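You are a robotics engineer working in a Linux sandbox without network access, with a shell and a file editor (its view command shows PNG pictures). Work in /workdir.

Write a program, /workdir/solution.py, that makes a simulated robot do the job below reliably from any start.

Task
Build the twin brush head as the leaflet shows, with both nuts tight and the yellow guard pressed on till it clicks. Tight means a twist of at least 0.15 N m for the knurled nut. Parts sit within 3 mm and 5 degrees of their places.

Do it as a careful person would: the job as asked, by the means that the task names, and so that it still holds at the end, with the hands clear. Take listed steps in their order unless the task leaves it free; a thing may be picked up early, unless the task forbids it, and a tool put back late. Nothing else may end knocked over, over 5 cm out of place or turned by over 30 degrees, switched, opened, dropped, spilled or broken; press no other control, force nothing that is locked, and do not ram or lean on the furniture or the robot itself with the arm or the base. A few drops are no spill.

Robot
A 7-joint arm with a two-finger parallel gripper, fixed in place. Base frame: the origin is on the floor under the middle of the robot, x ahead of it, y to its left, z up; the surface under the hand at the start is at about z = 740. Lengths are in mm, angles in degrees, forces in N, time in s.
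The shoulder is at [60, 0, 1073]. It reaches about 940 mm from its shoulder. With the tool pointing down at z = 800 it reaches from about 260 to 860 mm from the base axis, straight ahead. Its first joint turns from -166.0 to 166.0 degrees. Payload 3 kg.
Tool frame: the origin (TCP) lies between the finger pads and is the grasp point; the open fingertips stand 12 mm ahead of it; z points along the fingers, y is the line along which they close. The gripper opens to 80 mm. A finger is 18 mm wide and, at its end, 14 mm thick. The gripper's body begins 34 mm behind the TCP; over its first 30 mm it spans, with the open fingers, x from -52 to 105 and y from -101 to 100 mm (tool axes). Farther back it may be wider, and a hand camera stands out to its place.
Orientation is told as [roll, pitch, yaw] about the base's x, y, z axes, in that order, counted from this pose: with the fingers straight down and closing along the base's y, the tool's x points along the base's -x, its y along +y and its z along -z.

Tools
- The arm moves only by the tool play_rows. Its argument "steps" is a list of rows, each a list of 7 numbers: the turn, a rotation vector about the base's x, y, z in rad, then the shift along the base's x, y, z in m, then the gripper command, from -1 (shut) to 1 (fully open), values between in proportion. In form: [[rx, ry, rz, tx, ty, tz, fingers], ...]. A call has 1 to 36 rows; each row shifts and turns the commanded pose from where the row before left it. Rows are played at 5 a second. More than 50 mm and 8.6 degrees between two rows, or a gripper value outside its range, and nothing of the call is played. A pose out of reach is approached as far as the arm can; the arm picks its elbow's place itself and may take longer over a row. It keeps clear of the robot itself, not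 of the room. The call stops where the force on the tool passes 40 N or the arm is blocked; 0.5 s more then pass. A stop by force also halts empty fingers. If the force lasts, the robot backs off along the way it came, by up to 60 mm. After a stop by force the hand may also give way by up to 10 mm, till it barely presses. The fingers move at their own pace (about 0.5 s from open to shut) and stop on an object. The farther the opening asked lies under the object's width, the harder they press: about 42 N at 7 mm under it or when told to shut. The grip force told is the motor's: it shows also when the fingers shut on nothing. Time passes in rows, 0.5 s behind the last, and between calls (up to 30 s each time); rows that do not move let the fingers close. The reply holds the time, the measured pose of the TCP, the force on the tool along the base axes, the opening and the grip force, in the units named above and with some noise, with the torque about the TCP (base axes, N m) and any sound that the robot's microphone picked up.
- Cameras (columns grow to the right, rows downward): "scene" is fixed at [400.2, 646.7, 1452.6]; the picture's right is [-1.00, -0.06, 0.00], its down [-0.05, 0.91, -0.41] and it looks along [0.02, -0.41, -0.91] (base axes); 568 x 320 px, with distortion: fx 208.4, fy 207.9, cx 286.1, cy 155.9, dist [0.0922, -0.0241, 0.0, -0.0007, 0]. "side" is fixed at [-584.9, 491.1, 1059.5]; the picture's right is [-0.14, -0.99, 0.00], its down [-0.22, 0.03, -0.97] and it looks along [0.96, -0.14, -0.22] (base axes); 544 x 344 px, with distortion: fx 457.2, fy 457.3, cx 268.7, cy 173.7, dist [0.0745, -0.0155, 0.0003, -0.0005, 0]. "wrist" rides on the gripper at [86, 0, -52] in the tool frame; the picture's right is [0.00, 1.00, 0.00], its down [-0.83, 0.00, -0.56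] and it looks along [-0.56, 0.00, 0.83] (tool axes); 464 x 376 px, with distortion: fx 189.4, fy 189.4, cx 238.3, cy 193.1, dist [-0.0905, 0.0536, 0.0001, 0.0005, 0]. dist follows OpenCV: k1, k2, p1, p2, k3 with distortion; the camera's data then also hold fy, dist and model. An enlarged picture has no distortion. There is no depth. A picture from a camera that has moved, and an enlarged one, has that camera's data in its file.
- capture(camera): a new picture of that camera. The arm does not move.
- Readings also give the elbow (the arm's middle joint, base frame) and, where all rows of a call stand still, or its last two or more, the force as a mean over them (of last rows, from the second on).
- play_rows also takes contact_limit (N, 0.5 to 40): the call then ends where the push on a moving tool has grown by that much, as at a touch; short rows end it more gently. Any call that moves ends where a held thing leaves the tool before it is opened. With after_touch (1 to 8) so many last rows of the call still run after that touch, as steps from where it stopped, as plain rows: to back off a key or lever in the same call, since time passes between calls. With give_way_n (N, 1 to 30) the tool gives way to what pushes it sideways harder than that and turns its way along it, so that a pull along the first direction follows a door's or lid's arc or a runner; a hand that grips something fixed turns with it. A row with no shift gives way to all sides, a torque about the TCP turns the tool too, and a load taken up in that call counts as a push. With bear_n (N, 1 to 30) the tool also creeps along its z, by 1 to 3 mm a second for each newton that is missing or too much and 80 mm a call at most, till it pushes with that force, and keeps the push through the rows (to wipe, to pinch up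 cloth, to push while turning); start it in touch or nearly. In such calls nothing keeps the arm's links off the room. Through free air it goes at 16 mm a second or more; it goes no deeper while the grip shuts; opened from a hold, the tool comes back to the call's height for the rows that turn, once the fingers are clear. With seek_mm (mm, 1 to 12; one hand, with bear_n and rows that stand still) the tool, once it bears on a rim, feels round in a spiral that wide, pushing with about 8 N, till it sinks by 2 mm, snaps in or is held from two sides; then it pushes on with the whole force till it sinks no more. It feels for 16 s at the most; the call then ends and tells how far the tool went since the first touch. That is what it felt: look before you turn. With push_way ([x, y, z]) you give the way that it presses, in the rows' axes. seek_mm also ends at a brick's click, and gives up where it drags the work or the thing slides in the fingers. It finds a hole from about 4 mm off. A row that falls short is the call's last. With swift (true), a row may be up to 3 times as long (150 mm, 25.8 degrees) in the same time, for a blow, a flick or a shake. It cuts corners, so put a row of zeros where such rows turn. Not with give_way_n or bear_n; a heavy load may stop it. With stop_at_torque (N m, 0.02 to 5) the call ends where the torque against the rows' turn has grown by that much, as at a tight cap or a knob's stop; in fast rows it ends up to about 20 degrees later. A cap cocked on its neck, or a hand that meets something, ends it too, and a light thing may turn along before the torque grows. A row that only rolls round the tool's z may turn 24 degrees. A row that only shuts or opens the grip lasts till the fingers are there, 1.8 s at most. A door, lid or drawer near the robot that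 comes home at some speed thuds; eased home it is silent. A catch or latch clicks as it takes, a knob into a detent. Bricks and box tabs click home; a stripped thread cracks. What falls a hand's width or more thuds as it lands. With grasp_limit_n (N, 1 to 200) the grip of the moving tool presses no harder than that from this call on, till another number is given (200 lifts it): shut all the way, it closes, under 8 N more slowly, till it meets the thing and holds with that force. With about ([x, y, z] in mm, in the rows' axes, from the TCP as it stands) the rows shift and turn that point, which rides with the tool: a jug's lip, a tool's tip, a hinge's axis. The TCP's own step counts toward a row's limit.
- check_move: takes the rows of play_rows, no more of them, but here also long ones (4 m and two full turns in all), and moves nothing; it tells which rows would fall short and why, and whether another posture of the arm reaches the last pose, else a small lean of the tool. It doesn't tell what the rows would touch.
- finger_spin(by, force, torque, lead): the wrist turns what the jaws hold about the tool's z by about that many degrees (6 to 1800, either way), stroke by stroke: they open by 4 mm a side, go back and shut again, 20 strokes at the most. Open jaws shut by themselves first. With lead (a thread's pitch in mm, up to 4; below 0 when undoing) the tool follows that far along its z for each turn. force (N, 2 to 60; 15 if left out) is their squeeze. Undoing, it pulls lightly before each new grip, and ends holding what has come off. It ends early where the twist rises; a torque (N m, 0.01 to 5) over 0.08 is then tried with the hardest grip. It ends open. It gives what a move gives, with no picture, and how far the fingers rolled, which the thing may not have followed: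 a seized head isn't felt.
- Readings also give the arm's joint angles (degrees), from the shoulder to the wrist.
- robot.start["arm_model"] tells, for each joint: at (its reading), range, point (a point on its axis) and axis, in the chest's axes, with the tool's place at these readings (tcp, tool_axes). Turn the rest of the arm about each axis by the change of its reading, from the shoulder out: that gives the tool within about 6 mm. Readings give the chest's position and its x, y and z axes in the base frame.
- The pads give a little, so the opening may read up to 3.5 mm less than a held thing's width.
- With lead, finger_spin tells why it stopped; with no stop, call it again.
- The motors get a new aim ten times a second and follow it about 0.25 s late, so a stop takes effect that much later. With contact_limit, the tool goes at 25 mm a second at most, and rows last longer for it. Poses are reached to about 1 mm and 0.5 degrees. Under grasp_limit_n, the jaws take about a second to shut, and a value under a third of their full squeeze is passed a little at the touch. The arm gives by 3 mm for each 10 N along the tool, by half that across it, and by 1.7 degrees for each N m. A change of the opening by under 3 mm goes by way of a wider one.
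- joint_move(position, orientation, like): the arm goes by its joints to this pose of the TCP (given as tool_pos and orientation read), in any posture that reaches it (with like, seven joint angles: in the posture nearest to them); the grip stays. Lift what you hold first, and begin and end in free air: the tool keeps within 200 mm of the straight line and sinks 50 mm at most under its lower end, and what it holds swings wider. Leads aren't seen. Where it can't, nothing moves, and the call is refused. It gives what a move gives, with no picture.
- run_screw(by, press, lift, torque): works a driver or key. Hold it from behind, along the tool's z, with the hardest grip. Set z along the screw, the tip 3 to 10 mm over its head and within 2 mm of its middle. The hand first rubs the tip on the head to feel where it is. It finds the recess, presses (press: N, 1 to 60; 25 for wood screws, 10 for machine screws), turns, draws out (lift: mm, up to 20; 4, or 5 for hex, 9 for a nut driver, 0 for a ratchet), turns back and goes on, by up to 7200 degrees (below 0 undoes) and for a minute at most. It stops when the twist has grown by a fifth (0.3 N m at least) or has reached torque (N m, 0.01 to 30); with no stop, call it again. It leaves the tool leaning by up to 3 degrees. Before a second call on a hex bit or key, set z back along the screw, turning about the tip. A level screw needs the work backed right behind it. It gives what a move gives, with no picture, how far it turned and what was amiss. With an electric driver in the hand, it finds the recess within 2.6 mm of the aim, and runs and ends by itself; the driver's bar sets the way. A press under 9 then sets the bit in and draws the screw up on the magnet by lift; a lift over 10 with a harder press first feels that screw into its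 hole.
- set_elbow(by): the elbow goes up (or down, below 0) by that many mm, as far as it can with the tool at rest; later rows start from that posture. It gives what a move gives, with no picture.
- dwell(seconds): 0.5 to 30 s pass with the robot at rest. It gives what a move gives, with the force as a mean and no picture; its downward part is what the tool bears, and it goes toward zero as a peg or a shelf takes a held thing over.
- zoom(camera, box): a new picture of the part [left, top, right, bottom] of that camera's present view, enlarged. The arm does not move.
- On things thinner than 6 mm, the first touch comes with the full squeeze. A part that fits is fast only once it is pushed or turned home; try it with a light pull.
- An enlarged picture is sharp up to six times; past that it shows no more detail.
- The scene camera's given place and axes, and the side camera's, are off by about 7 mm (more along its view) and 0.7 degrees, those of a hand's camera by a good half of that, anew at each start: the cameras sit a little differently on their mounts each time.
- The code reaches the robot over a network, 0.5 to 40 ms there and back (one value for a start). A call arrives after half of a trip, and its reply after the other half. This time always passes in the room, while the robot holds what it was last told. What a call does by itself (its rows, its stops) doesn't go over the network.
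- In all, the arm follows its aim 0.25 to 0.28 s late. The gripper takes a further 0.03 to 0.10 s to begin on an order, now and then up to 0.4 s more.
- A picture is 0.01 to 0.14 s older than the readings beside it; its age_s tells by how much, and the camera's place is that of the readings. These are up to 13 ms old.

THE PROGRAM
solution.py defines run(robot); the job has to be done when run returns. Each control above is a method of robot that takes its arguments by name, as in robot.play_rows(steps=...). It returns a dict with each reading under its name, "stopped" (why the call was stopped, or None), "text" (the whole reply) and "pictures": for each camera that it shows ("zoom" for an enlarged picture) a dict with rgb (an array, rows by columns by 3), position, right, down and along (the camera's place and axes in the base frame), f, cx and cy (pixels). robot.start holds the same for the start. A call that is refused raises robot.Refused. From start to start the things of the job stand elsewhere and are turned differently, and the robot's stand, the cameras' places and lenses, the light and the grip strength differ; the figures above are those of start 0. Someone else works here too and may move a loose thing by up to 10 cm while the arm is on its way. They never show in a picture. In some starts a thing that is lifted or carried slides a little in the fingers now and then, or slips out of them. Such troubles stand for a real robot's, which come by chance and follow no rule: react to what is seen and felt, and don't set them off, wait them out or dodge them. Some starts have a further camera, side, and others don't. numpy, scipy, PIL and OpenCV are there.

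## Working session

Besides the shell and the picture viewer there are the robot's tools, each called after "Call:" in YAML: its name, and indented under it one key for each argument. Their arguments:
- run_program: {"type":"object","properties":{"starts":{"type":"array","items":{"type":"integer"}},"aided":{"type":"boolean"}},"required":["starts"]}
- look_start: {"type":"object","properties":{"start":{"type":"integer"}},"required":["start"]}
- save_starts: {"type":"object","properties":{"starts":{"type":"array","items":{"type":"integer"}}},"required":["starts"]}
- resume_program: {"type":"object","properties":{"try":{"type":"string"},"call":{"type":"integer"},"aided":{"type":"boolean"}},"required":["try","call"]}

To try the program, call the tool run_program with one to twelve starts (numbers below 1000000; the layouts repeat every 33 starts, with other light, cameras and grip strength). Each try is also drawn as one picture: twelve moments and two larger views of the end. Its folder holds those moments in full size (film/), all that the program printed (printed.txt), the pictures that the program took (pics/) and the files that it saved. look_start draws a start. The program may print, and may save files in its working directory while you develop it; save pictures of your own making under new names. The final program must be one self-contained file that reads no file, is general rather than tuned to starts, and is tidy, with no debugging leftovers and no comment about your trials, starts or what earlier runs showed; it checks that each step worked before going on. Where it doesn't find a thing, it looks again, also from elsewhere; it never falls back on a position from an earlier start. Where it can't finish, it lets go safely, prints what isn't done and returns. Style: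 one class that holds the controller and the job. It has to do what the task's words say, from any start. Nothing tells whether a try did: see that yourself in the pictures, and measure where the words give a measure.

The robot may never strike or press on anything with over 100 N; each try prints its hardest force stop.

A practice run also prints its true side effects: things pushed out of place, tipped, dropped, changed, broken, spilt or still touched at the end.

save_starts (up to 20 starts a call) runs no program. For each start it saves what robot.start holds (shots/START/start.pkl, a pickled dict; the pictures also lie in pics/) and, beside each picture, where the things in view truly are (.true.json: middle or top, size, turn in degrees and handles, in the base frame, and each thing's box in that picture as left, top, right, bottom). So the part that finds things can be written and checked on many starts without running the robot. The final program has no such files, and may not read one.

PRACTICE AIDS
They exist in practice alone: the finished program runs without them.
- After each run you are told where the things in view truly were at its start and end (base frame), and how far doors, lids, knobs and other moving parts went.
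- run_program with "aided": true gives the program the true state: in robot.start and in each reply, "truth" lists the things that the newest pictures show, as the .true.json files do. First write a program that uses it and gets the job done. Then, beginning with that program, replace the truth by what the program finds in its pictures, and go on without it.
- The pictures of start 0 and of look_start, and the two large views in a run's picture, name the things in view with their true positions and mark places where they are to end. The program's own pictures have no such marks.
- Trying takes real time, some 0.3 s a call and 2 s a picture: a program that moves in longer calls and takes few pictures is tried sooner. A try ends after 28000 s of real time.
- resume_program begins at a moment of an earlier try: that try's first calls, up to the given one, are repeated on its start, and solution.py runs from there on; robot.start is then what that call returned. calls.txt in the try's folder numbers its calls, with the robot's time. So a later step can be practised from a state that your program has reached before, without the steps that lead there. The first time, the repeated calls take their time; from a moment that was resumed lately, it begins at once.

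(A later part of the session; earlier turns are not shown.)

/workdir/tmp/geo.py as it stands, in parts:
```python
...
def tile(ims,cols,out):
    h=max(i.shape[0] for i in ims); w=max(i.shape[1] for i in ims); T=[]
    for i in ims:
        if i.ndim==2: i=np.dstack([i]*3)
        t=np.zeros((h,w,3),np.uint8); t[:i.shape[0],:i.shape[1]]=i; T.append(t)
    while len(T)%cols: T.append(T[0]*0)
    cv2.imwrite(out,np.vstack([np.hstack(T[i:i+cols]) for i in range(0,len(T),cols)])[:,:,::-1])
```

View /workdir/tmp/a.png

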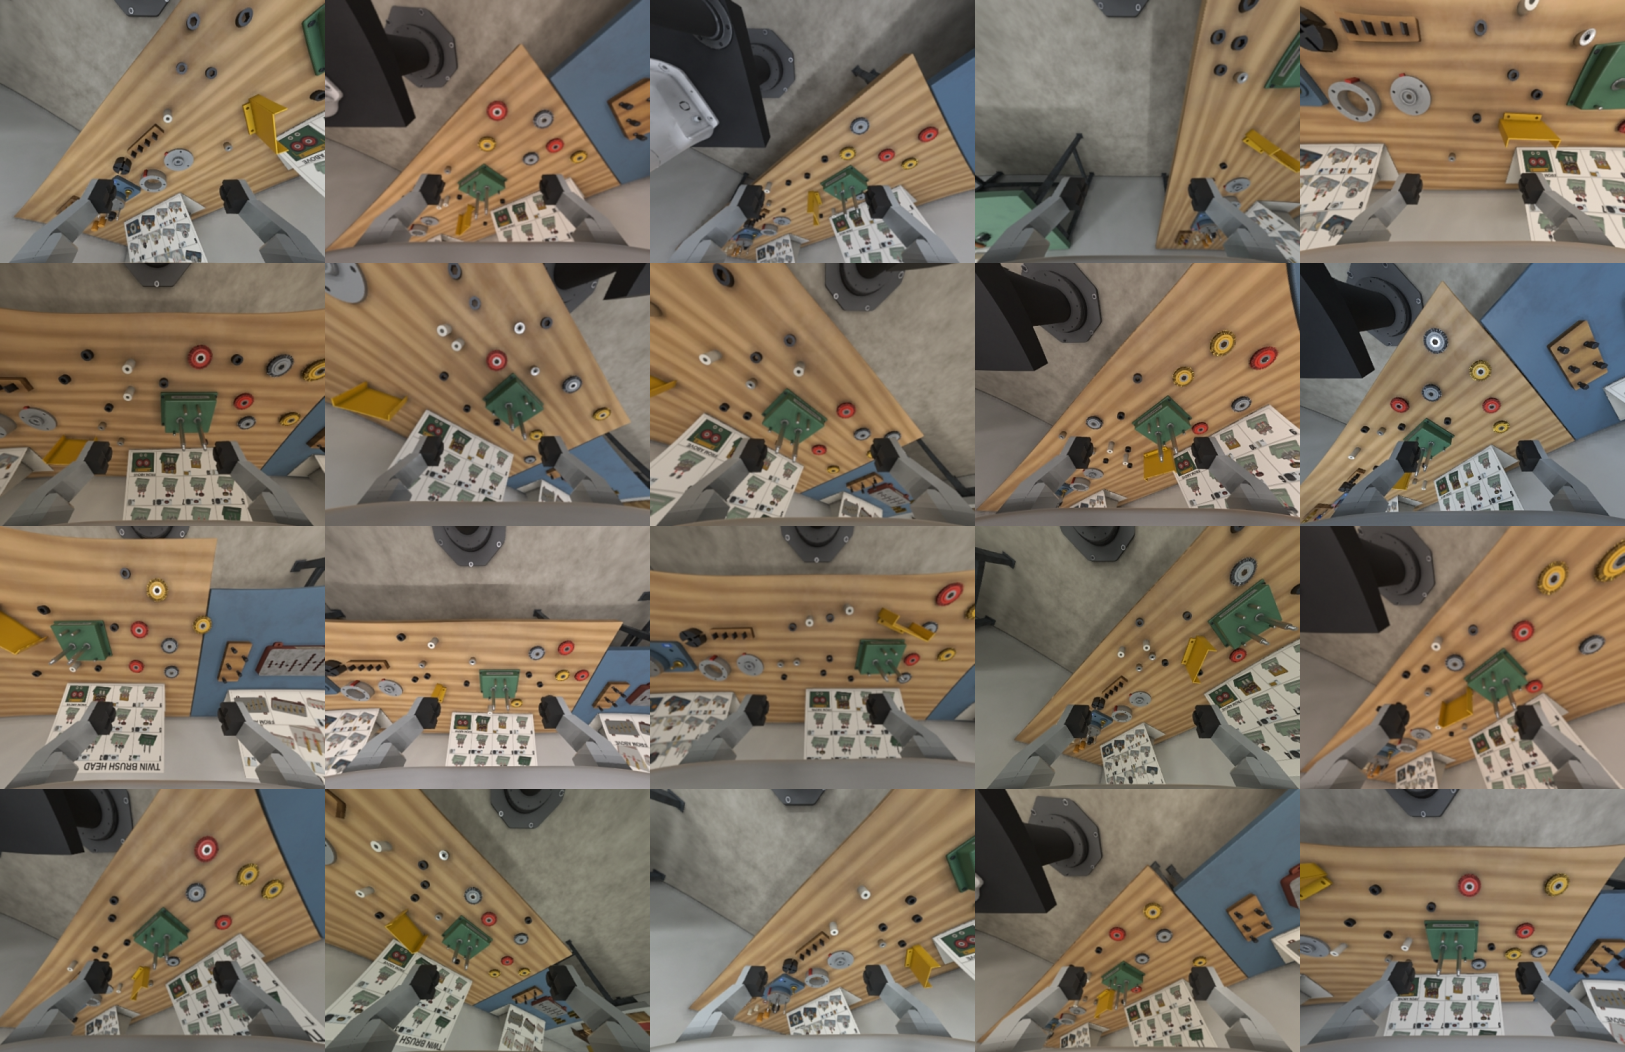

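```bash
cd /workdir; mkdir -p src; cat > src/a_head.py <<'E'
"""Builds the twin brush head: wheels and collars on two hex spindles, two nuts, two rollers, the guard.

Lengths are in mm and angles in degrees. The 'kit frame' lies on the bench between the two spindles,
with x to the right and y to the rear as the leaflet shows the housing.
"""
from types import SimpleNamespace

import cv2
import numpy as np
from scipy.ndimage import gaussian_filter1d
from scipy.optimize import least_squares
from scipy.spatial.transform import Rotation

# The robot.
SHOULDER = np.array([60.0, 0.0, 1073.0])
FINGERS_DOWN = np.diag([-1.0, 1.0, -1.0])
WRIST_BACK, WRIST_ASIDE = 207.0, 88.0      # the wrist's centre, from the TCP
WRIST_NEAR, WRIST_FAR = 235.0, 708.0       # its easy distances from the shoulder
YAW_RANGE = (-95.0, 195.0)                 # the tool's yaw, from the bearing of the TCP
BENCH_Z = 740.0

# The housing, in the kit frame.
DECK_Z, WASHER_Z, HEX_Z, STUD_Z = 42.0, 45.0, 128.0, 143.0
SPINDLES = np.array([[-25.0, 0.0], [25.0, 0.0]])
ROLLER_PINS, ROLLER_PIN_Z = np.array([[-17.0, -52.0], [17.0, -52.0]]), 78.0
GUARD_PINS, GUARD_PIN_Z = np.array([[-40.0, 48.0], [40.0, 48.0]]), 58.0


class BrushHeadBuilder:
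    def __init__(self, robot):
        self.robot = robot
        self.reading = robot.start
        self.yaw = self.nearest_yaw(robot.start["orientation"][2], self.bearing(self.pos) + 45)
        self.grip = 1.0
        self.bench_z = BENCH_Z
        self.lens = robot.start["pictures"]["wrist"]
        axes = self.camera_axes(self.lens)
        self.mount = (self.axes.T @ (self.lens["position"] - self.pos), self.axes.T @ axes)
        self.mount_error = np.zeros(6)
        self.cast = None
        self.kit = None

    # ------------------------------------------------------------------ geometry

    @staticmethod
    def turn(axis, degrees):
        return Rotation.from_euler(axis, degrees, degrees=True).as_matrix()

    @staticmethod
    def heading(degrees):
        a = np.radians(degrees)
        return np.stack([np.cos(a), np.sin(a), np.zeros_like(a)], -1)

    @staticmethod
    def bearing(point):
        return float(np.degrees(np.arctan2(point[1] - SHOULDER[1], point[0] - SHOULDER[0])))

    @staticmethod
    def radius(point):
        return float(np.hypot(point[0] - SHOULDER[0], point[1] - SHOULDER[1]))

    @staticmethod
    def nearest_yaw(yaw, wanted, period=360.0):
        return float(wanted + (yaw - wanted + period / 2) % period - period / 2)

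    def ring(self, radius, z=0.0, centre=(0.0, 0.0), count=24):
        return np.array([*centre, z]) + radius * self.heading(np.arange(count) * 360.0 / count)

    def placed(self, pose, points):
        """Points of a thing that stands on the bench at pose (x, y, yaw), in the base frame."""
        return np.asarray(points, float) @ self.turn("z", pose[2]).T + [pose[0], pose[1], self.bench_z]

    # ------------------------------------------------------------------ motion

    @property
    def pos(self):
        return np.array(self.reading["tool_pos"], float)

    @property
    def axes(self):
        return self.turn("xyz", self.reading["orientation"]) @ FINGERS_DOWN

    def attitude(self, yaw, pitch=0.0):
        """The tool's axes; a pitch above 0 lifts the side of the camera."""
        return self.turn("z", yaw) @ self.turn("y", pitch) @ FINGERS_DOWN

    def lean_needed(self, point):
        """The least outward lean of the fingers (inward below 0) with which the arm reaches a point."""
        leans = np.array(sorted(range(-40, 41), key=abs), float)
        s, c = np.sin(np.radians(leans)), np.cos(np.radians(leans))
        span = np.hypot(self.radius(point) - WRIST_BACK * s - WRIST_ASIDE * c,
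                        point[2] + WRIST_BACK * c - WRIST_ASIDE * s - SHOULDER[2])
        return leans[np.argmin(np.maximum(0, np.maximum(WRIST_NEAR - span, span - WRIST_FAR)))]

    def leaning(self, point, yaw):
        """The tool's axes at a yaw, leaning no more than the reach to the point demands."""
        sideways = self.heading(self.bearing(point) - 90)
        return Rotation.from_rotvec(np.radians(self.lean_needed(point)) * sideways).as_matrix() @ self.attitude(yaw)

    def play(self, rows, **options):
        for first in range(0, len(rows), 36):
            steps = [[float(v) for v in row] for row in rows[first:first + 36]]
            self.reading = self.robot.play_rows(steps=steps, **options)
            if self.reading["stopped"]:
                break
        self.yaw = self.nearest_yaw(self.reading["orientation"][2], self.yaw)
        return not self.reading["stopped"]

    def follow(self, poses, step=45.0, rest=0, **options):
        """Moves the tool through (point, axes) pairs; False if something stopped it."""
        rows, here, axes = [], self.pos, self.axes
        for point, goal in poses:
            shift = np.asarray(point, float) - here
            twist = Rotation.from_matrix(goal @ axes.T).as_rotvec()
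            count = int(max(np.linalg.norm(shift) / step, np.degrees(np.linalg.norm(twist)) / 8.4)) + 1
            rows += [[*(twist / count), *(shift / count / 1000), self.grip]] * count
            here, axes = np.asarray(point, float), goal
        return self.play(rows + [[0, 0, 0, 0, 0, 0, self.grip]] * rest, **options)

    def travel(self, point, yaw, pitch=None, over=0.0, rest=0):
        """Goes to a point in free air, round the robot's own axis and at a height of at least 'over'."""
        start, point = self.pos, np.asarray(point, float)
        first = np.array([self.radius(start), self.bearing(start), max(start[2], over), self.yaw])
        last = np.array([self.radius(point), self.bearing(point), max(point[2], over), yaw])
        way = np.abs(last - first)
        length = np.linalg.norm([way[0], np.radians(way[1]) * max(first[0], last[0]), way[2]])
        count = int(max(length / 44, way[3] / 8)) + 1
        poses = []
        for share in np.linspace(0, 1, count + 1)[0 if start[2] < over - 2 else 1:]:
            r, bearing, z, turned = first + share * (last - first)
            via = np.array([*(SHOULDER + r * self.heading(bearing))[:2], z])
            poses.append((via, self.leaning(via, turned)))
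        if point[2] >= over:
            poses.pop()
        poses.append((point, self.leaning(point, yaw) if pitch is None else self.attitude(yaw, pitch)))
        self.yaw = yaw
        if not self.follow(poses, rest=rest):
            raise RuntimeError(f"the arm was stopped on its way: {self.reading['stopped']}")

    # ------------------------------------------------------------------ cameras

    @staticmethod
    def camera_axes(picture):
        u, _, vt = np.linalg.svd(np.array([picture["right"], picture["down"], picture["along"]], float).T)
        return u @ vt

    def view_of(self, picture, on_hand=True):
        """A picture with its camera, and its colours as logarithms: a = red / green, b = green / blue."""
        rgb = np.asarray(picture["rgb"], np.float32)
        logs = np.log(cv2.GaussianBlur(rgb, (0, 0), 0.7) + 5)
        a, b, light = logs[..., 0] - logs[..., 1], logs[..., 1] - logs[..., 2], logs.mean(2)
        wood = (a > 0.1) & (a < 0.4) & (b > 0.2) & (b < 0.55) & (light > 3.9)
        cast = self.cast if on_hand else None
        if cast is None:
            cast = (np.median(a[wood]) - 0.19, np.median(b[wood]) - 0.27) if wood.mean() > 0.02 else (0.03, 0.06)
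        view = SimpleNamespace(
            rgb=rgb, a=a - cast[0], b=b - cast[1], cast=cast,
            light=light - np.median(light[wood] if wood.mean() > 0.02 else light),
            focal=np.array([picture["f"], picture.get("fy", picture["f"])]),
            middle=np.array([picture["cx"], picture["cy"]]), dist=picture.get("dist"),
            told=(np.array(picture["position"], float), self.camera_axes(picture)))
        self.correct(view, self.mount_error if on_hand else np.zeros(6))
        return view

    @staticmethod
    def correct(view, error):
        """Sets a view's camera to its told place plus an error of the mount (shift and turn, camera axes)."""
        place, axes = view.told
        view.place = place + axes @ error[:3]
        view.axes = axes @ Rotation.from_rotvec(np.radians(error[3:])).as_matrix()

    @staticmethod
    def project(view, points):
        local = (np.asarray(points, float) - view.place) @ view.axes
        flat = local[..., :2] / np.maximum(local[..., 2:], 1e-3)
        if view.dist is not None:
            k1, k2, p1, p2, k3 = view.dist
            x, y = flat[..., 0], flat[..., 1]
            r = x * x + y * y
            gain = np.where(r < 3, 1 + r * (k1 + r * (k2 + r * k3)), 10)
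            flat = np.stack([x * gain + 2 * p1 * x * y + p2 * (r + 2 * x * x),
                             y * gain + 2 * p2 * x * y + p1 * (r + 2 * y * y)], -1)
        return view.middle + view.focal * flat

    def sample(self, view, image, points):
        """An image's values at a 2-D array of points in space; NaN outside the picture."""
        pixels = np.clip(self.project(view, points), -9, 9999).astype(np.float32)
        return cv2.remap(np.asarray(image, np.float32), pixels[..., 0], pixels[..., 1], cv2.INTER_LINEAR,
                         borderMode=cv2.BORDER_CONSTANT, borderValue=(np.nan,) * 3)

    def grid(self, centre, half, cell, height):
        """Points of a level square over the bench; rows run along y and columns along x."""
        steps = np.arange(-round(half / cell), round(half / cell) + 1) * cell
        x, y = np.meshgrid(centre[0] + steps, centre[1] + steps)
        return np.stack([x, y, np.full_like(x, self.bench_z + height, dtype=float)], -1)

    def look(self, points=None):
        """A picture from the hand's camera, enlarged on the given points."""
        if points is None:
            return self.view_of(self.robot.capture(camera="wrist")["pictures"]["wrist"])
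        lens = self.view_of(self.lens)
        lens.told = (self.pos + self.axes @ self.mount[0], self.axes @ self.mount[1])
        self.correct(lens, self.mount_error)
        size = np.array(lens.rgb.shape[1::-1], float)
        pixels = np.clip(self.project(lens, points), 0, size)
        half = np.maximum(np.ptp(pixels, axis=0) / 2, size / 12)
        middle = np.clip((pixels.min(0) + pixels.max(0)) / 2, half, size - half)
        box = [float(v) for v in (*(middle - half), *(middle + half))]
        return self.view_of(self.robot.zoom(camera="wrist", box=box)["pictures"]["zoom"])

    @staticmethod
    def ramp(values, low, high):
        return np.clip((values - low) / (high - low), 0, 1)

    def green(self, view):
        return self.ramp(view.a, -0.05, -0.14) * self.ramp(view.b, -0.02, 0.06)

    def grey(self, view):
        return self.ramp(np.hypot(view.a + 0.02, view.b + 0.04), 0.24, 0.14)

    def match(self, view, probes, centre, reach, cell, yaws):
        """The pose (x, y, yaw) at which probes (image, points, weight) score best, and that score."""
        span = max(np.linalg.norm(points[:, :2], axis=1).max() for _, points, _ in probes)
        inner, margin = round(reach / cell), int(span / cell) + 2
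        size, layers = 2 * inner + 1, []
        for image, points, weight in probes:
            for z in np.unique(points[:, 2]):
                layer = self.sample(view, image, self.grid(centre, (inner + margin) * cell, cell, z))
                layers.append((np.nan_to_num(layer) * weight / len(points), points[points[:, 2] == z]))
        best = (None, -np.inf)
        for yaw in yaws:
            score, turn = np.zeros((size, size), np.float32), self.turn("z", yaw)
            for layer, points in layers:
                for column, row, _ in np.rint(points @ turn.T / cell).astype(int) + margin:
                    score += layer[row:row + size, column:column + size]
            row, column = np.unravel_index(score.argmax(), score.shape)
            if score.max() > best[1]:
                best = (np.array([centre[0] + (column - inner) * cell, centre[1] + (row - inner) * cell, yaw]),
                        float(score.max()))
        return best

    # ------------------------------------------------------------------ the housing

    def green_patches(self, view):
        """Middles of green patches within reach that are about as large as the housing, likeliest first."""
        points = self.grid((400, 0), 850, 5, 35)
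        mask = (self.sample(view, self.green(view), points) > 0.5).astype(np.uint8)
        _, labels, stats, _ = cv2.connectedComponentsWithStats(cv2.morphologyEx(mask, cv2.MORPH_CLOSE, np.ones((5, 5))))
        patches = [(abs(np.log(area * 25 / 18000)), points[labels == label].mean(0))
                   for label, area in enumerate(stats[:, 4]) if label and 4000 < area * 25 < 45000]
        return [middle for _, middle in sorted(patches, key=lambda patch: patch[0])
                if 300 < self.radius(middle) < 820 and abs(self.bearing(middle)) < 110]

    def housing_pose(self, view, near):
        deck = np.array([[x, y, DECK_Z] for x in range(-62, 63, 31) for y in (-60, -30, 25, 53)], float)
        around = np.array([[x, y, 10] for x in range(-60, 61, 30) for y in (-80, 74)]
                          + [[x, y, 10] for x in (-88, 88) for y in range(-50, 51, 25)], float)
        washers = np.vstack([self.ring(9, WASHER_Z, xy, 12) for xy in SPINDLES])
        tips = np.array([[*xy, ROLLER_PIN_Z] for xy in ROLLER_PINS] + [[*xy, GUARD_PIN_Z] for xy in GUARD_PINS]
                        + [[*xy, STUD_Z] for xy in SPINDLES])
        green, steel = self.green(view), self.grey(view)
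        probes = [(green, deck, 1.0), (green, around, -0.7), (steel, washers, 1.0), (steel, tips, 0.7)]
        pose, _ = self.match(view, probes, near, 70, 2, np.arange(0, 360, 3))
        return self.match(view, probes, pose, 4, 0.5, pose[2] + np.arange(-4, 4.1, 0.5))

    def find_housing(self):
        def views():
            for name, picture in self.robot.start["pictures"].items():
                yield self.view_of(picture, name == "wrist")
            for bearing in (0, 50, -50):
                self.travel([*(SHOULDER + 450 * self.heading(bearing))[:2], self.bench_z + 320], bearing)
                yield self.look()

        for view in views():
            for near in self.green_patches(view):
                bearing = self.bearing(near)
                self.travel([*(near - 10 * self.heading(bearing))[:2], self.bench_z + 260], bearing, rest=1)
                close = self.look(self.ring(150, near[2], near[:2]))
                pose, score = self.housing_pose(close, near)
                if score > 1.5:
                    self.kit, self.cast = pose, close.cast
                    return
        raise RuntimeError("the green housing was not found")
E
cat > src/dev.py <<'E'


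import pickle
class Dev(BrushHeadBuilder):
    def __init__(s, robot):
        s.log=[]; s.tag=''; s.last_pic=None
        super().__init__(robot)
    def view_of(s, picture, on_hand=True):
        s.last_pic=picture
        return super().view_of(picture,on_hand)
    def look(s,*a,**k):
        v=super().look(*a,**k)
        s.log.append(dict(pic=s.last_pic,tag=s.tag,reading={k:v for k,v in s.reading.items() if k not in('pictures','text','arm_model')},kit=s.kit,err=s.mount_error.copy(),cast=s.cast,bench_z=s.bench_z))
        return v
    def show(s,tag=''):
        l=s.reading
        print(tag,'t',l['time'],'p',l['tool_pos'],'o',l['orientation'],'F',l['force'],'M',l['moment'],'gap',l['finger_gap'],l['grip_force'],('STOP '+l['stopped']) if l['stopped'] else '')
    def save(s): pickle.dump(s.log,open('log.pkl','wb'))
E
cat > tmp/x1.py <<'E'
def run(robot):
    b=Dev(robot)
    try:
        b.tag='find'; b.find_housing(); print('kit',b.kit,b.cast,b.housing_pose(b.view_of(b.last_pic),b.kit))
        c=b.placed(b.kit,[0,0,0]); az=b.bearing(c)
        pts=b.placed(b.kit,[[x,y,z] for x in(-80,80) for y in(-68,62) for z in (0,45)]+[[x,0,150] for x in(-32,32)]+[[x,-58,82] for x in(-20,20)])
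        b.tag='cal'
        for rel,pitch,back in((-75,0,0),(-20,-22,25),(15,0,-50),(60,28,-30),(105,0,10),(150,-22,0),(190,10,-10)):
            p=c-back*b.heading(az+rel)+[0,0,200]
            b.travel(p,az+rel,pitch,rest=1); b.look(pts); print(b.reading['joint angles'])
        b.tag='survey'
        for x,y in((330,-130),(110,-150),(-110,-150),(-300,-130),(-300,60),(-110,30),(110,30),(330,60)):
            p=b.placed(b.kit,[x,y,290]); 
            r=np.clip(b.radius(p),400,700); p[:2]=(SHOULDER+r*b.heading(b.bearing(p)))[:2]
            yaw=b.nearest_yaw(b.kit[2]+90,b.bearing(p))
            b.travel(p,yaw,25,rest=1); b.look()
    finally: b.save()
E
cat src/a_head.py src/dev.py tmp/x1.py > solution.py
```

```text
(no output)
```

Call:
run_program:
  starts: [0,1,3,4]

```text
start 0: the program ran to its end; ended at 46 s after 32 calls; force stops 0; side effects: none; picture: runs/007_start0/film.png
truly, at the start (base frame, mm): steel wire wheel middle [23.0, 580.0, 747.0], turned -136.0 degrees; spacer collar middle [429.0, 182.0, 747.0], turned -4.0 degrees; steel wire wheel middle [224.0, 395.0, 747.0], turned 24.0 degrees; spacer collar middle [348.0, 198.0, 747.0], turned -101.0 degrees; brass wire wheel middle [115.0, 681.0, 747.0], turned -138.0 degrees; spacer collar middle [438.0, 250.0, 747.0], turned -146.0 degrees; brass wire wheel middle [185.0, 632.0, 747.0], turned -20.0 degrees; spacer collar middle [343.0, 293.0, 747.0], turned -55.0 degrees; red nylon wheel middle [248.0, 730.0, 747.0], turned -158.0 degrees; spacer collar middle [345.0, 641.0, 747.0], turned -31.0 degrees; red nylon wheel middle [87.0, 519.0, 747.0], turned -81.0 degrees; spacer collar middle [488.0, 527.0, 747.0], turned -72.0 degrees; guide roller middle [539.0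, 152.0, 760.0], turned -11.0 degrees; guide roller middle [295.0, 268.0, 760.0], turned -34.0 degrees; knurled nut middle [648.0, 341.0, 750.0], turned 88.0 degrees; knurled nut middle [215.0, 500.0, 750.0], turned 135.0 degrees
truly, at the end (base frame, mm): steel wire wheel middle [23.0, 580.0, 747.0], turned -136.0 degrees; spacer collar middle [429.0, 182.0, 747.0], turned -4.0 degrees; steel wire wheel middle [224.0, 395.0, 747.0], turned 24.0 degrees; spacer collar middle [348.0, 198.0, 747.0], turned -101.0 degrees; brass wire wheel middle [115.0, 681.0, 747.0], turned -138.0 degrees; spacer collar middle [438.0, 250.0, 747.0], turned -146.0 degrees; brass wire wheel middle [185.0, 632.0, 747.0], turned -20.0 degrees; spacer collar middle [343.0, 293.0, 747.0], turned -55.0 degrees; red nylon wheel middle [248.0, 730.0, 747.0], turned -158.0 degrees; spacer collar middle [345.0, 641.0, 747.0], turned -31.0 degrees; red nylon wheel middle [87.0, 519.0, 747.0], turned -81.0 degrees; spacer collar middle [488.0, 527.0, 747.0], turned -72.0 degrees; guide roller middle [539.0, 152.0, 760.0], turned -11.0 degrees; guide roller middle [295.0, 268.0, 760.0], turned -34.0 degrees; knurled nut middle [648.0, 341.0, 750.0], turned 88.0 degrees; knurled nut middle [215.0, 500.0, 750.0], turned 135.0 degrees
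kit [347.46627566 511.37683284 315.5       ] (np.float32(-0.020284116), np.float32(0.007771462)) (array([347.46627566, 511.37683284, 315.5       ]), 2.44525146484375)
[48.0, 16.1, 13.0, 118.0, -4.9, 46.6, 78.4]
[46.5, 8.2, 13.3, 136.5, -31.6, 16.7, 47.4]
[39.8, 25.2, 24.2, 106.7, -12.8, 51.0, -5.7]
[47.9, 30.0, 25.4, 97.7, -33.8, 77.8, -34.1]
[24.1, 20.3, 37.3, 117.2, -16.7, 47.5, -94.6]
[19.0, 34.6, 45.6, 99.7, -12.7, 74.8, -142.3]
[4.9, 19.7, 55.2, 127.2, -25.1, 33.9, -173.2]

start 1: the program ran to its end; ended at 47 s after 32 calls; force stops 0; side effects: none; picture: runs/007_start1/film.png
truly, at the start (base frame, mm): steel wire wheel middle [285.0, 608.0, 747.0], turned -125.0 degrees; spacer collar middle [433.0, 270.0, 747.0], turned 170.0 degrees; steel wire wheel middle [133.0, 617.0, 747.0], turned -97.0 degrees; spacer collar middle [559.0, 524.0, 747.0], turned -17.0 degrees; brass wire wheel middle [221.0, 459.0, 747.0], turned 122.0 degrees; spacer collar middle [460.0, 152.0, 747.0], turned 120.0 degrees; brass wire wheel middle [278.0, 777.0, 747.0], turned -168.0 degrees; spacer collar middle [525.0, 329.0, 747.0], turned -76.0 degrees; red nylon wheel middle [110.0, 487.0, 747.0], turned 132.0 degrees; spacer collar middle [544.0, 66.0, 747.0], turned -33.0 degrees; red nylon wheel middle [227.0, 676.0, 747.0], turned 72.0 degrees; spacer collar middle [805.0, 437.0, 747.0], turned -112.0 degrees; guide roller middle [562.0, 236.0, 760.0], turned 111.0 degrees; guide roller middle [535.0, 272.0, 760.0], turned 55.0 degrees; knurled nut middle [505.0, 112.0, 750.0], turned -73.0 degrees; knurled nut middle [337.0, 314.0, 750.0], turned 19.0 degrees
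truly, at the end (base frame, mm): steel wire wheel middle [285.0, 608.0, 747.0], turned -125.0 degrees; spacer collar middle [433.0, 270.0, 747.0], turned 170.0 degrees; steel wire wheel middle [133.0, 617.0, 747.0], turned -97.0 degrees; spacer collar middle [559.0, 524.0, 747.0], turned -17.0 degrees; brass wire wheel middle [221.0, 459.0, 747.0], turned 122.0 degrees; spacer collar middle [460.0, 152.0, 747.0], turned 120.0 degrees; brass wire wheel middle [278.0, 777.0, 747.0], turned -168.0 degrees; spacer collar middle [525.0, 329.0, 747.0], turned -76.0 degrees; red nylon wheel middle [110.0, 487.0, 747.0], turned 132.0 degrees; spacer collar middle [544.0, 66.0, 747.0], turned -33.0 degrees; red nylon wheel middle [227.0, 676.0, 747.0], turned 72.0 degrees; spacer collar middle [805.0, 437.0, 747.0], turned -112.0 degrees; guide roller middle [562.0, 236.0, 760.0], turned 111.0 degrees; guide roller middle [535.0, 272.0, 760.0], turned 55.0 degrees; knurled nut middle [505.0, 112.0, 750.0], turned -73.0 degrees; knurled nut middle [337.0, 314.0, 750.0], turned 19.0 degrees
kit [418.00753187 437.49594438 315.        ] (np.float32(0.076821625), np.float32(0.070121974)) (array([418.00753187, 437.49594438, 315.        ]), 2.4171838760375977)
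[46.2, 12.8, 4.6, 123.1, -1.5, 44.1, 76.2]
[44.8, 5.1, 5.1, 140.5, -30.8, 15.5, 47.3]
[40.5, 20.2, 11.9, 112.0, -4.8, 48.3, -11.1]
[47.1, 24.8, 14.3, 103.9, -28.3, 73.3, -35.9]
[25.9, 14.2, 24.4, 122.4, -8.6, 44.8, -99.9]
[21.2, 25.4, 29.5, 105.4, -1.7, 71.6, -149.5]
[14.4, 10.0, 35.5, 132.5, -8.2, 29.8, -184.9]

start 3: the program ran to its end; ended at 44 s after 32 calls; force stops 0; side effects: none; picture: runs/007_start3/film.png
truly, at the start (base frame, mm): steel wire wheel middle [179.0, 551.0, 747.0], turned 159.0 degrees; spacer collar middle [363.0, 283.0, 747.0], turned -7.0 degrees; steel wire wheel middle [73.0, 477.0, 747.0], turned 102.0 degrees; spacer collar middle [317.0, 318.0, 747.0], turned 132.0 degrees; brass wire wheel middle [212.0, 404.0, 747.0], turned 125.0 degrees; spacer collar middle [744.0, 432.0, 747.0], turned 140.0 degrees; brass wire wheel middle [86.0, 631.0, 747.0], turned -58.0 degrees; spacer collar middle [373.0, 331.0, 747.0], turned 57.0 degrees; red nylon wheel middle [99.0, 349.0, 747.0], turned -118.0 degrees; spacer collar middle [424.0, 309.0, 747.0], turned 116.0 degrees; red nylon wheel middle [341.0, 658.0, 747.0], turned -163.0 degrees; spacer collar middle [478.0, 623.0, 747.0], turned -125.0 degrees; guide roller middle [427.0, 599.0, 760.0], turned -119.0 degrees; guide roller middle [553.0, 599.0, 760.0], turned 71.0 degrees; knurled nut middle [633.0, 658.0, 750.0], turned 168.0 degrees; knurled nut middle [438.0, 359.0, 750.0], turned -44.0 degrees
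truly, at the end (base frame, mm): steel wire wheel middle [179.0, 551.0, 747.0], turned 159.0 degrees; spacer collar middle [363.0, 283.0, 747.0], turned -7.0 degrees; steel wire wheel middle [73.0, 477.0, 747.0], turned 102.0 degrees; spacer collar middle [317.0, 318.0, 747.0], turned 132.0 degrees; brass wire wheel middle [212.0, 404.0, 747.0], turned 125.0 degrees; spacer collar middle [744.0, 432.0, 747.0], turned 140.0 degrees; brass wire wheel middle [86.0, 631.0, 747.0], turned -58.0 degrees; spacer collar middle [373.0, 331.0, 747.0], turned 57.0 degrees; red nylon wheel middle [99.0, 349.0, 747.0], turned -118.0 degrees; spacer collar middle [424.0, 309.0, 747.0], turned 116.0 degrees; red nylon wheel middle [341.0, 658.0, 747.0], turned -163.0 degrees; spacer collar middle [478.0, 623.0, 747.0], turned -125.0 degrees; guide roller middle [427.0, 599.0, 760.0], turned -119.0 degrees; guide roller middle [553.0, 599.0, 760.0], turned 71.0 degrees; knurled nut middle [633.0, 658.0, 750.0], turned 168.0 degrees; knurled nut middle [438.0, 359.0, 750.0], turned -44.0 degrees
kit [385.61968085 502.49069149   1.        ] (np.float32(-0.015843809), np.float32(0.003084153)) (array([385.61968085, 502.49069149,   1.        ]), 2.4510090351104736)
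[45.6, 18.0, 12.2, 115.4, -5.6, 46.7, 79.0]
[43.9, 9.8, 12.7, 134.0, -31.0, 18.3, 46.6]
[36.7, 27.2, 23.9, 103.7, -13.5, 51.6, -5.2]
[45.2, 31.9, 24.9, 94.9, -34.3, 78.7, -34.2]
[19.2, 22.9, 39.3, 114.4, -19.7, 49.2, -92.8]
[16.1, 37.6, 46.1, 95.8, -14.4, 76.7, -141.2]
[1.6, 22.6, 55.6, 124.6, -29.0, 35.2, -170.6]

start 4: the program ran to its end; ended at 47 s after 32 calls; force stops 0; side effects: none; picture: runs/007_start4/film.png
truly, at the start (base frame, mm): steel wire wheel middle [327.0, 591.0, 747.0], turned -19.0 degrees; spacer collar middle [490.0, 78.0, 747.0], turned -127.0 degrees; steel wire wheel middle [354.0, 472.0, 747.0], turned 179.0 degrees; spacer collar middle [535.0, 145.0, 747.0], turned 138.0 degrees; brass wire wheel middle [443.0, 584.0, 747.0], turned -74.0 degrees; spacer collar middle [405.0, -1.0, 747.0], turned -134.0 degrees; brass wire wheel middle [634.0, 627.0, 747.0], turned -151.0 degrees; spacer collar middle [311.0, -21.0, 747.0], turned 115.0 degrees; red nylon wheel middle [630.0, 528.0, 747.0], turned 174.0 degrees; spacer collar middle [401.0, 365.0, 747.0], turned -49.0 degrees; red nylon wheel middle [623.0, 437.0, 747.0], turned 86.0 degrees; spacer collar middle [601.0, -2.0, 747.0], turned 129.0 degrees; guide roller middle [305.0, 202.0, 760.0], turned 53.0 degrees; guide roller middle [376.0, 76.0, 760.0], turned 58.0 degrees; knurled nut middle [424.0, 201.0, 750.0], turned -96.0 degrees; knurled nut middle [741.0, -78.0, 750.0], turned 106.0 degrees
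truly, at the end (base frame, mm): steel wire wheel middle [327.0, 591.0, 747.0], turned -19.0 degrees; spacer collar middle [490.0, 78.0, 747.0], turned -127.0 degrees; steel wire wheel middle [354.0, 472.0, 747.0], turned 179.0 degrees; spacer collar middle [535.0, 145.0, 747.0], turned 138.0 degrees; brass wire wheel middle [443.0, 584.0, 747.0], turned -74.0 degrees; spacer collar middle [405.0, -1.0, 747.0], turned -134.0 degrees; brass wire wheel middle [634.0, 627.0, 747.0], turned -151.0 degrees; spacer collar middle [311.0, -21.0, 747.0], turned 115.0 degrees; red nylon wheel middle [630.0, 528.0, 747.0], turned 174.0 degrees; spacer collar middle [401.0, 365.0, 747.0], turned -49.0 degrees; red nylon wheel middle [623.0, 437.0, 747.0], turned 86.0 degrees; spacer collar middle [601.0, -2.0, 747.0], turned 129.0 degrees; guide roller middle [305.0, 202.0, 760.0], turned 53.0 degrees; guide roller middle [376.0, 76.0, 760.0], turned 58.0 degrees; knurled nut middle [424.0, 201.0, 750.0], turned -96.0 degrees; knurled nut middle [741.0, -78.0, 750.0], turned 106.0 degrees
kit [501.35180863 315.27596266 270.        ] (np.float32(0.03608495), np.float32(0.052885026)) (array([501.35180863, 315.27596266, 270.        ]), 2.394620180130005)
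[24.0, 9.7, 11.9, 127.8, -3.5, 42.7, 77.7]
[21.7, 2.1, 12.7, 144.7, -31.2, 14.5, 48.0]
[18.6, 17.3, 19.0, 117.2, -7.5, 46.7, -8.8]
[25.4, 22.0, 21.1, 109.3, -29.9, 72.3, -34.0]
[5.3, 11.2, 29.5, 126.9, -8.2, 43.7, -100.5]
[-0.1, 22.5, 35.3, 111.1, -2.2, 69.6, -149.2]
[-6.4, 6.7, 41.1, 136.9, -4.9, 28.4, -187.0]
```

```bash
cd /workdir; cat > tmp/off.py <<'E'
import sys,pickle,re,glob,json
sys.path.insert(0,'tmp')
from geo import tile
import numpy as np, cv2
def load(path='solution.py'):
    ns={}; exec(compile(open(path).read(),path,'exec'),ns); return ns
def source():
    ns={}; exec(compile(''.join(open(f).read() for f in sorted(glob.glob('src/[a-y]_*.py'))),'src','exec'),ns); return ns
class Fake:
    def __init__(s,n): s.start=pickle.load(open(f'shots/{n}/start.pkl','rb'))
def builder(ns,run,n=0):
    L=pickle.load(open(f'{run}/log.pkl','rb'))
    b=ns['BrushHeadBuilder'](Fake(n)); b.kit=L[-1]['kit']; b.cast=L[-1]['cast']; b.mount_error=L[-1]['err']; b.bench_z=L[-1]['bench_z']
    return b,L
def truth(n):
    T={}
    for f in glob.glob(f'shots/{n}/pics/*.true.json'):
        for t in json.load(open(f))['things']: T[tuple(t['centre'])]=t
    return list(T.values())
def u8(x): return np.clip(np.nan_to_num(x),0,255).astype(np.uint8)
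E
python3 - <<'E'
import sys; sys.path.insert(0,'tmp')
from off import *
L=pickle.load(open('runs/007_start3/log.pkl','rb'))
tile([l['pic']['rgb'] for l in L],4,'tmp/a.png')
E
```

```text
(no output)
```

View /workdir/tmp/a.png

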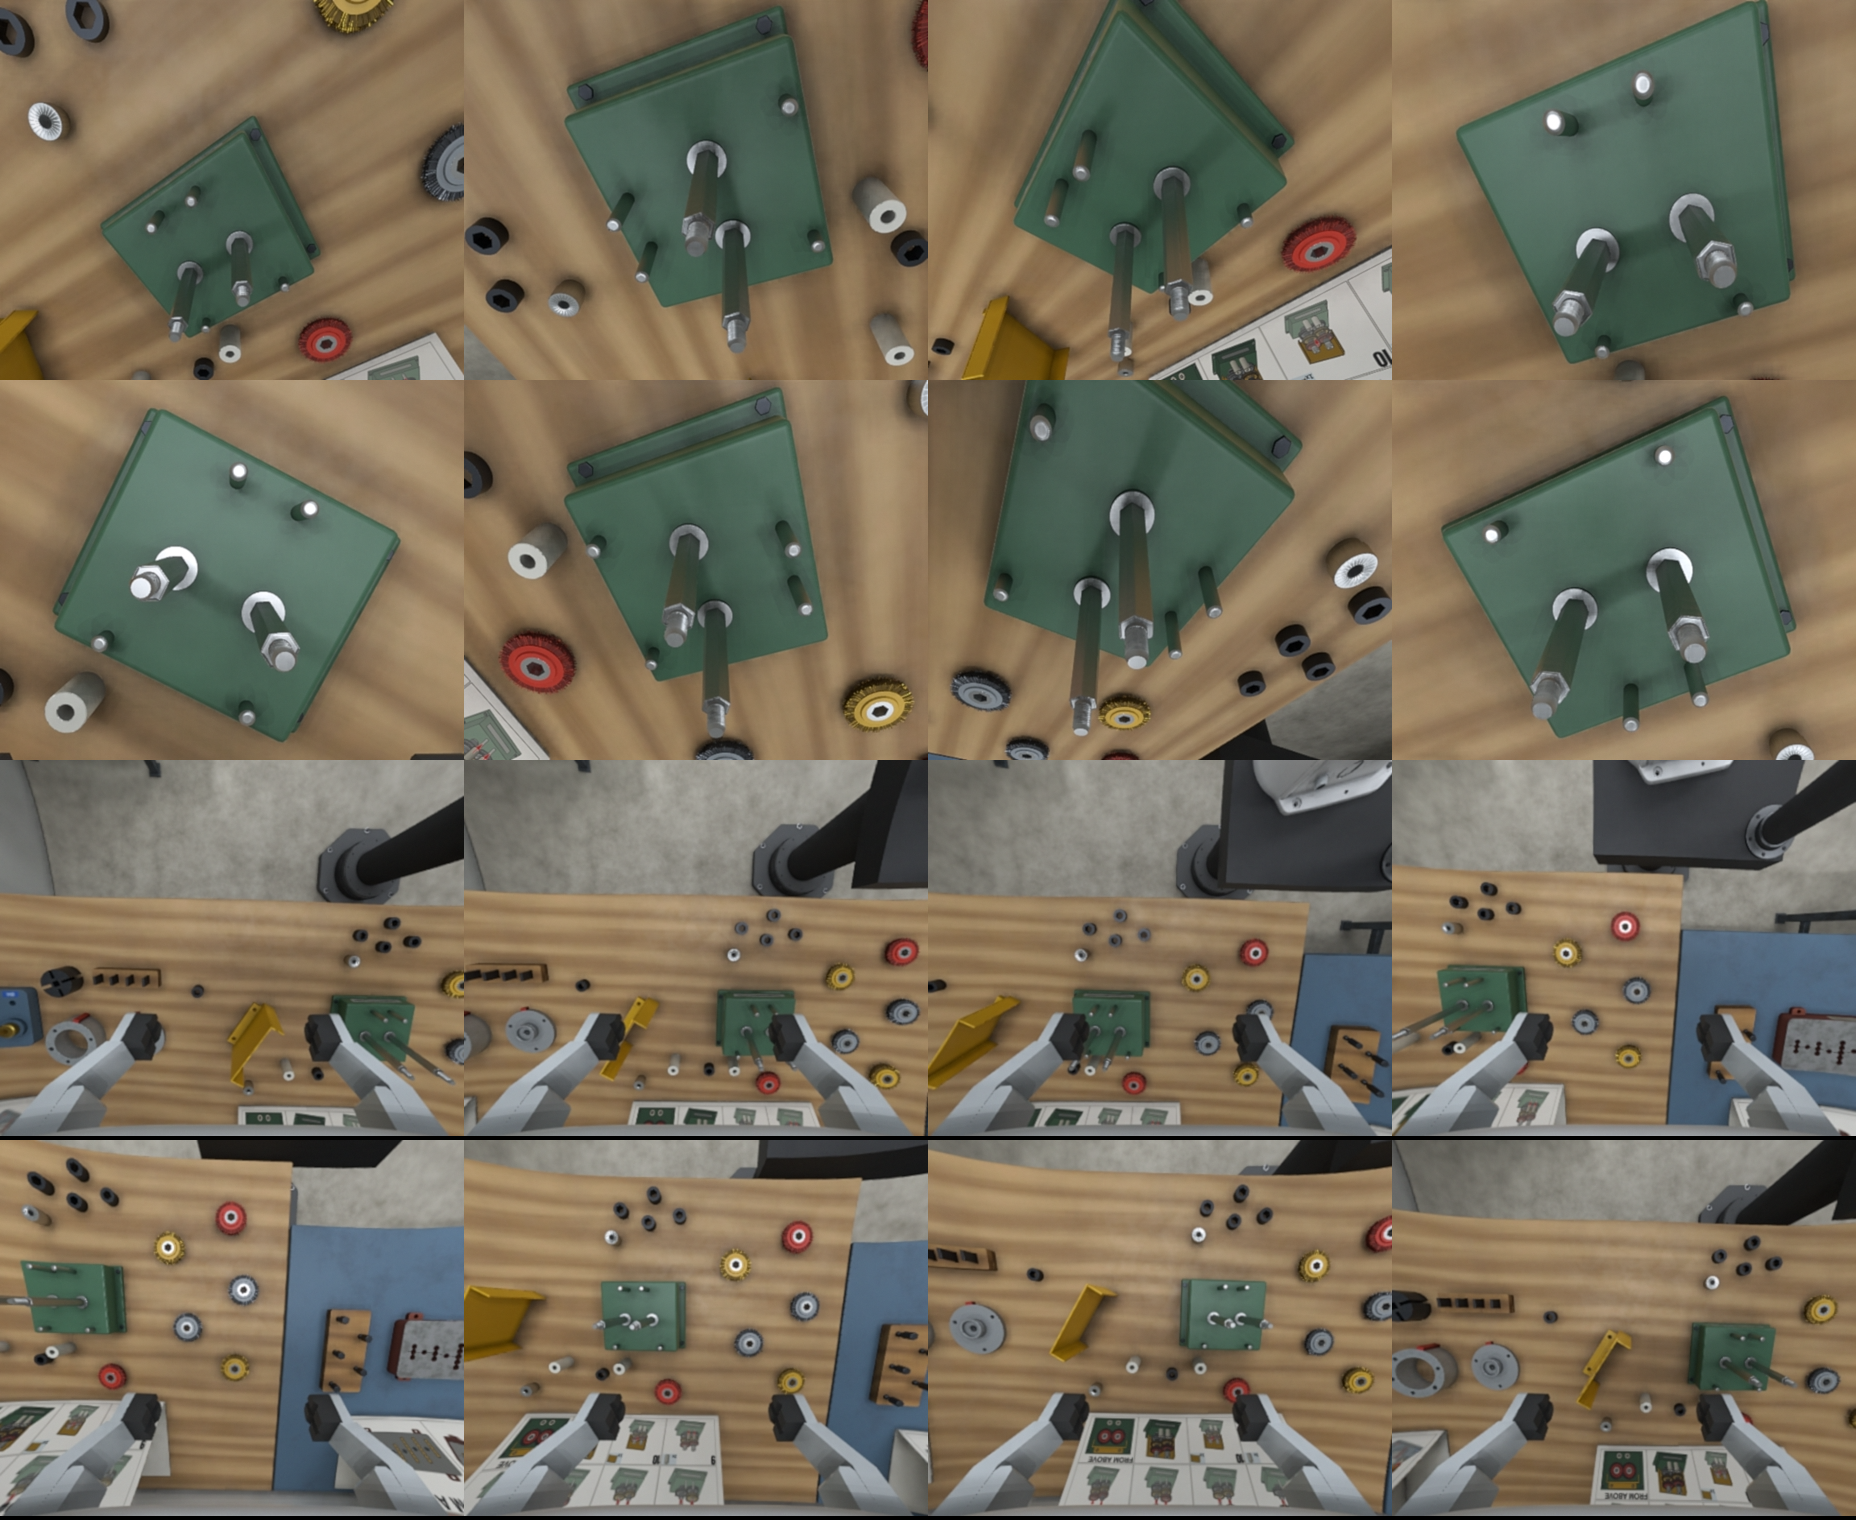

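```bash
cd /workdir; cat > src/b_edges.py <<'E'

    def edges(self, view, image, points, normals, reach, falling=True):
        """Finds, within reach along each point's normal, the edge in an image (of one or more channels).

        Gives a function of the points' assumed places: their weighted distances from those edges.
        """
        steps = np.linspace(-reach, reach, 41)
        lines = points[:, None] + steps[:, None] * normals[:, None]
        start = self.project(view, points)
        along = (self.project(view, points + 0.1 * normals) - start) / 0.1
        across = self.project(view, points + 0.1 * np.cross(normals, np.cross(normals, np.roll(normals, 1, 0)))) - start
        return None
E
cat > src/b_edges.py <<'E'

    def edges(self, view, image, points, normals, tangents, reach, falling=True):
        """Finds the edge in an image near each point of an outline, within reach along the normals.

        Gives a function of the points' assumed places that tells their distances from those edges, in mm,
        and the edges' strengths. With 'falling', only a drop along the normal counts as an edge.
        """
        steps = np.linspace(-reach, reach, 41)
        lines = points[:, None] + steps[:, None] * normals[:, None]
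        slope = gaussian_filter1d(self.sample(view, image, lines), max(1.0, 0.1 / (steps[1] - steps[0])), 1, 1)
        slope = np.nan_to_num(-slope if falling else np.linalg.norm(np.atleast_3d(slope), axis=2))
        rows = np.arange(len(points))
        peak = np.argmax(slope[:, 1:-1] * (1 - 0.5 * (steps[1:-1] / reach) ** 2), 1) + 1
        before, top, after = (slope[rows, peak + k] for k in (-1, 0, 1))
        shift = np.clip(0.5 * (before - after) / np.minimum(before - 2 * top + after, -1e-9), -1, 1)
        found = self.project(view, points + (steps[peak] + shift * (steps[1] - steps[0]))[:, None] * normals)
        side = (self.project(view, points + tangents) - self.project(view, points - tangents)) @ [[0, 1], [-1, 0]]
        side /= np.linalg.norm(side, axis=1, keepdims=True)
        side *= ((points - view.place) @ view.axes[:, 2] / view.focal[0])[:, None]
        strength = np.where((top >= before) & (top >= after), np.maximum(top, 0), 0) / (steps[1] - steps[0])
        return (lambda places: np.sum((self.project(view, places) - found) * side, 1)), strength
E
cat > tmp/cal.py <<'E'
import sys; sys.path.insert(0,'tmp')
from off import *
from scipy.optimize import least_squares
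ns=source()
names='sx wz wr sz sr fx fy fz fr gx gy gz gr bx by0 by1 bz'.split()
G0=np.array([25,45,11,143,3.1,17,-52,78,2.7,40,48,58,2.7,67.5,-66,58,42.])
def model(b,g):
    g=dict(zip(names,g)); F=[]
    def circ(n,c,z,r,k):
        N=b.heading(np.arange(k)*360/k); F.append((n,np.array([*c,z])+r*N,N))
    for s in(-1,1):
        circ('washer',(s*g['sx'],0),g['wz'],g['wr'],40); circ('stud',(s*g['sx'],0),g['sz'],g['sr'],20)
        circ('fpin',(s*g['fx'],g['fy']),g['fz'],g['fr'],12); circ('gpin',(s*g['gx'],g['gy']),g['gz'],g['gr'],12)
        t=np.linspace(-55,50,15); F.append(('side',np.c_[t*0+s*g['bx'],t,t*0+g['bz']],np.tile([s,0,0.],(15,1))))
        t=np.linspace(-58,58,15); F.append(('end',np.c_[t,t*0+(g['by1'] if s>0 else g['by0']),t*0+g['bz']],np.tile([0,s,0.],(15,1))))
    return F
def visible(b,pose,v,P,n):
    ok=np.ones(len(P),bool)
    for S in b.placed(pose,[[-25,0,0],[25,0,0]]):
        d=v.place-P; d=d*((b.bench_z+145-P[:,2])/d[:,2])[:,None]
        t=np.clip(np.sum((S-P)[:,:2]*d[:,:2],1)/np.maximum(1e-6,np.sum(d[:,:2]**2,1)),0,1)
        ok&=(np.linalg.norm(P[:,:2]+t[:,None]*d[:,:2]-S[:2],axis=1)>8.5)|(n=='stud')
    return ok
def fit(runs,G,free,use,verbose=True):
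    S=[]
    for r in runs:
        b,L=builder(ns,r); V=[b.view_of(l['pic']) for l in L if l['tag']=='cal']
        S.append([b,V,np.r_[b.kit,0,np.zeros(6)]])
    def W(b,x,P): return b.placed(x[:3],P)+[0,0,x[3]]
    for reach in (5,3,2,1.2,.8,.8):
        T=[]
        for b,V,x in S:
            t=[]
            for v in V:
                b.correct(v,x[4:])
                for j,(n,P,N) in enumerate(model(b,G)):
                    if n not in use or (reach>2.5 and n in('stud','fpin','gpin')): continue
                    P=W(b,x,P); N=N@b.turn('z',x[2]).T; Tn=np.cross([0,0,1],N)
                    img={'washer':v.rgb[...,0]/150,'stud':np.dstack([v.a*2,v.b*2,v.light]),'fpin':v.rgb[...,0]/150,'gpin':v.rgb[...,0]/150}.get(n)
                    if img is None: img=-v.a
                    f,s=b.edges(v,img,P,N,Tn,reach,n!='stud')
                    ok=visible(b,x,v,P,n)&(s>.08)
                    if n in('side','end'):
                        d=P-v.place; ok&=np.sum(d*N,1)/-d[:,2]>(.45 if n=='side' else .15)
                    t.append((v,j,n,f,ok))
            T.append(t)
        def res(y,det=False):
            g=G.copy(); g[free]=y[:len(free)]; out=[]; D={}
            for k,((b,V,_),t) in enumerate(zip(S,T)):
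                x=y[len(free)+10*k:][:10]; M=model(b,g)
                for v in V: b.correct(v,x[4:])
                for v,j,n,f,ok in t:
                    r=f(W(b,x,M[j][1]))[ok]; out.append(r); D.setdefault(n,[]).append(r)
                out.append(np.r_[x[3]*(3 if free else .02),x[4:7]*.02,x[7:]*.2])
            return D if det else np.concatenate(out)
        y=least_squares(res,np.r_[G[free],np.concatenate([s[2] for s in S])],loss='cauchy',f_scale=reach/6,max_nfev=12).x
        G=G.copy(); G[free]=y[:len(free)]
        for k,s in enumerate(S): s[2]=y[len(free)+10*k:][:10]
    if verbose:
        for r,s in zip(runs,S): print(r,np.round(s[2],2))
        if free: print(dict(zip(names,np.round(G,2).tolist())))
        print({n:(sum(map(len,r)),round(1.48*np.median(abs(np.concatenate(r))),3)) for n,r in res(y,True).items()})
    return G,S
if __name__=='__main__':
    runs=sorted(glob.glob('runs/007_*')); np.set_printoptions(suppress=True,linewidth=200)
    ALL=['washer','stud','fpin','gpin','side','end']
    G,S=fit(runs,G0,list(range(len(G0))),ALL)
    pickle.dump(G,open('tmp/G.pkl','wb'))
    for use in (ALL,['washer','stud'],['washer','stud','side','end']): print(use); fit(runs,G,[],use)
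E
time python3 tmp/cal.py
```

```text
runs/007_start0 [346.84 509.09 315.19  -0.27  -1.87  -1.3    4.25   0.29   0.31  -0.32]
runs/007_start1 [417.63 438.85 315.01  -0.01  -0.61  -0.11  -4.75   0.02   0.36  -0.08]
runs/007_start3 [384.75 504.87   0.24   0.02   2.47  -1.67   1.34  -0.18   0.22  -0.4 ]
runs/007_start4 [505.01 314.75 270.18   0.37  -2.51   0.68  -4.11  -0.16  -0.11   0.19]
{'sx': 24.46, 'wz': 43.18, 'wr': 10.85, 'sz': 140.01, 'sr': 3.06, 'fx': 16.98, 'fy': -52.11, 'fz': 75.55, 'fr': 2.42, 'gx': 39.86, 'gy': 47.55, 'gz': 56.06, 'gr': 2.59, 'bx': 67.36, 'by0': -66.32, 'by1': 57.14, 'bz': 37.7}
{'washer': (664, np.float64(0.068)), 'stud': (401, np.float64(0.085)), 'fpin': (219, np.float64(0.097)), 'gpin': (213, np.float64(0.099)), 'side': (62, np.float64(0.039)), 'end': (143, np.float64(0.049))}
['washer', 'stud', 'fpin', 'gpin', 'side', 'end']
runs/007_start0 [346.86 509.1  315.18  -0.53  -1.91  -1.34   4.41   0.3    0.31  -0.3 ]
runs/007_start1 [417.64 438.83 315.02  -0.27  -0.56  -0.16  -4.69   0.03   0.36  -0.1 ]
runs/007_start3 [384.76 504.86   0.25  -0.13   2.5   -1.71   1.38  -0.19   0.21  -0.42]
runs/007_start4 [505.01 314.76 270.16   0.19  -2.46   0.79  -4.06  -0.12  -0.13   0.19]
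{'washer': (623, np.float64(0.073)), 'stud': (470, np.float64(0.068)), 'fpin': (236, np.float64(0.081)), 'gpin': (210, np.float64(0.085)), 'side': (58, np.float64(0.064)), 'end': (141, np.float64(0.064))}
['washer', 'stud']
runs/007_start0 [346.84 509.11 315.18  -0.62  -1.91  -1.26   4.3    0.33   0.31  -0.27]
runs/007_start1 [417.63 438.81 314.97  -0.24  -0.46  -0.16  -4.68   0.03   0.33  -0.09]
runs/007_start3 [384.76 504.88   0.21  -0.14   2.54  -1.71   1.31  -0.19   0.2   -0.4 ]
runs/007_start4 [505.01 314.74 270.07   0.08  -2.31   0.82  -4.    -0.1   -0.17   0.23]
{'washer': (651, np.float64(0.073)), 'stud': (482, np.float64(0.062))}
['washer', 'stud', 'side', 'end']
runs/007_start0 [346.85 509.08 315.17  -0.53  -1.84  -1.31   4.42   0.31   0.3   -0.29]
runs/007_start1 [417.64 438.82 315.    -0.29  -0.56  -0.19  -4.7    0.02   0.36  -0.1 ]
runs/007_start3 [384.76 504.86   0.23  -0.08   2.56  -1.67   1.36  -0.18   0.2   -0.41]
runs/007_start4 [505.   314.71 270.18   0.19  -2.51   0.72  -4.11  -0.14  -0.1    0.17]
{'washer': (658, np.float64(0.066)), 'stud': (450, np.float64(0.066)), 'side': (56, np.float64(0.059)), 'end': (141, np.float64(0.065))}
real	2m45.080s
user	3m1.800s
sys	0m0.607s
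```

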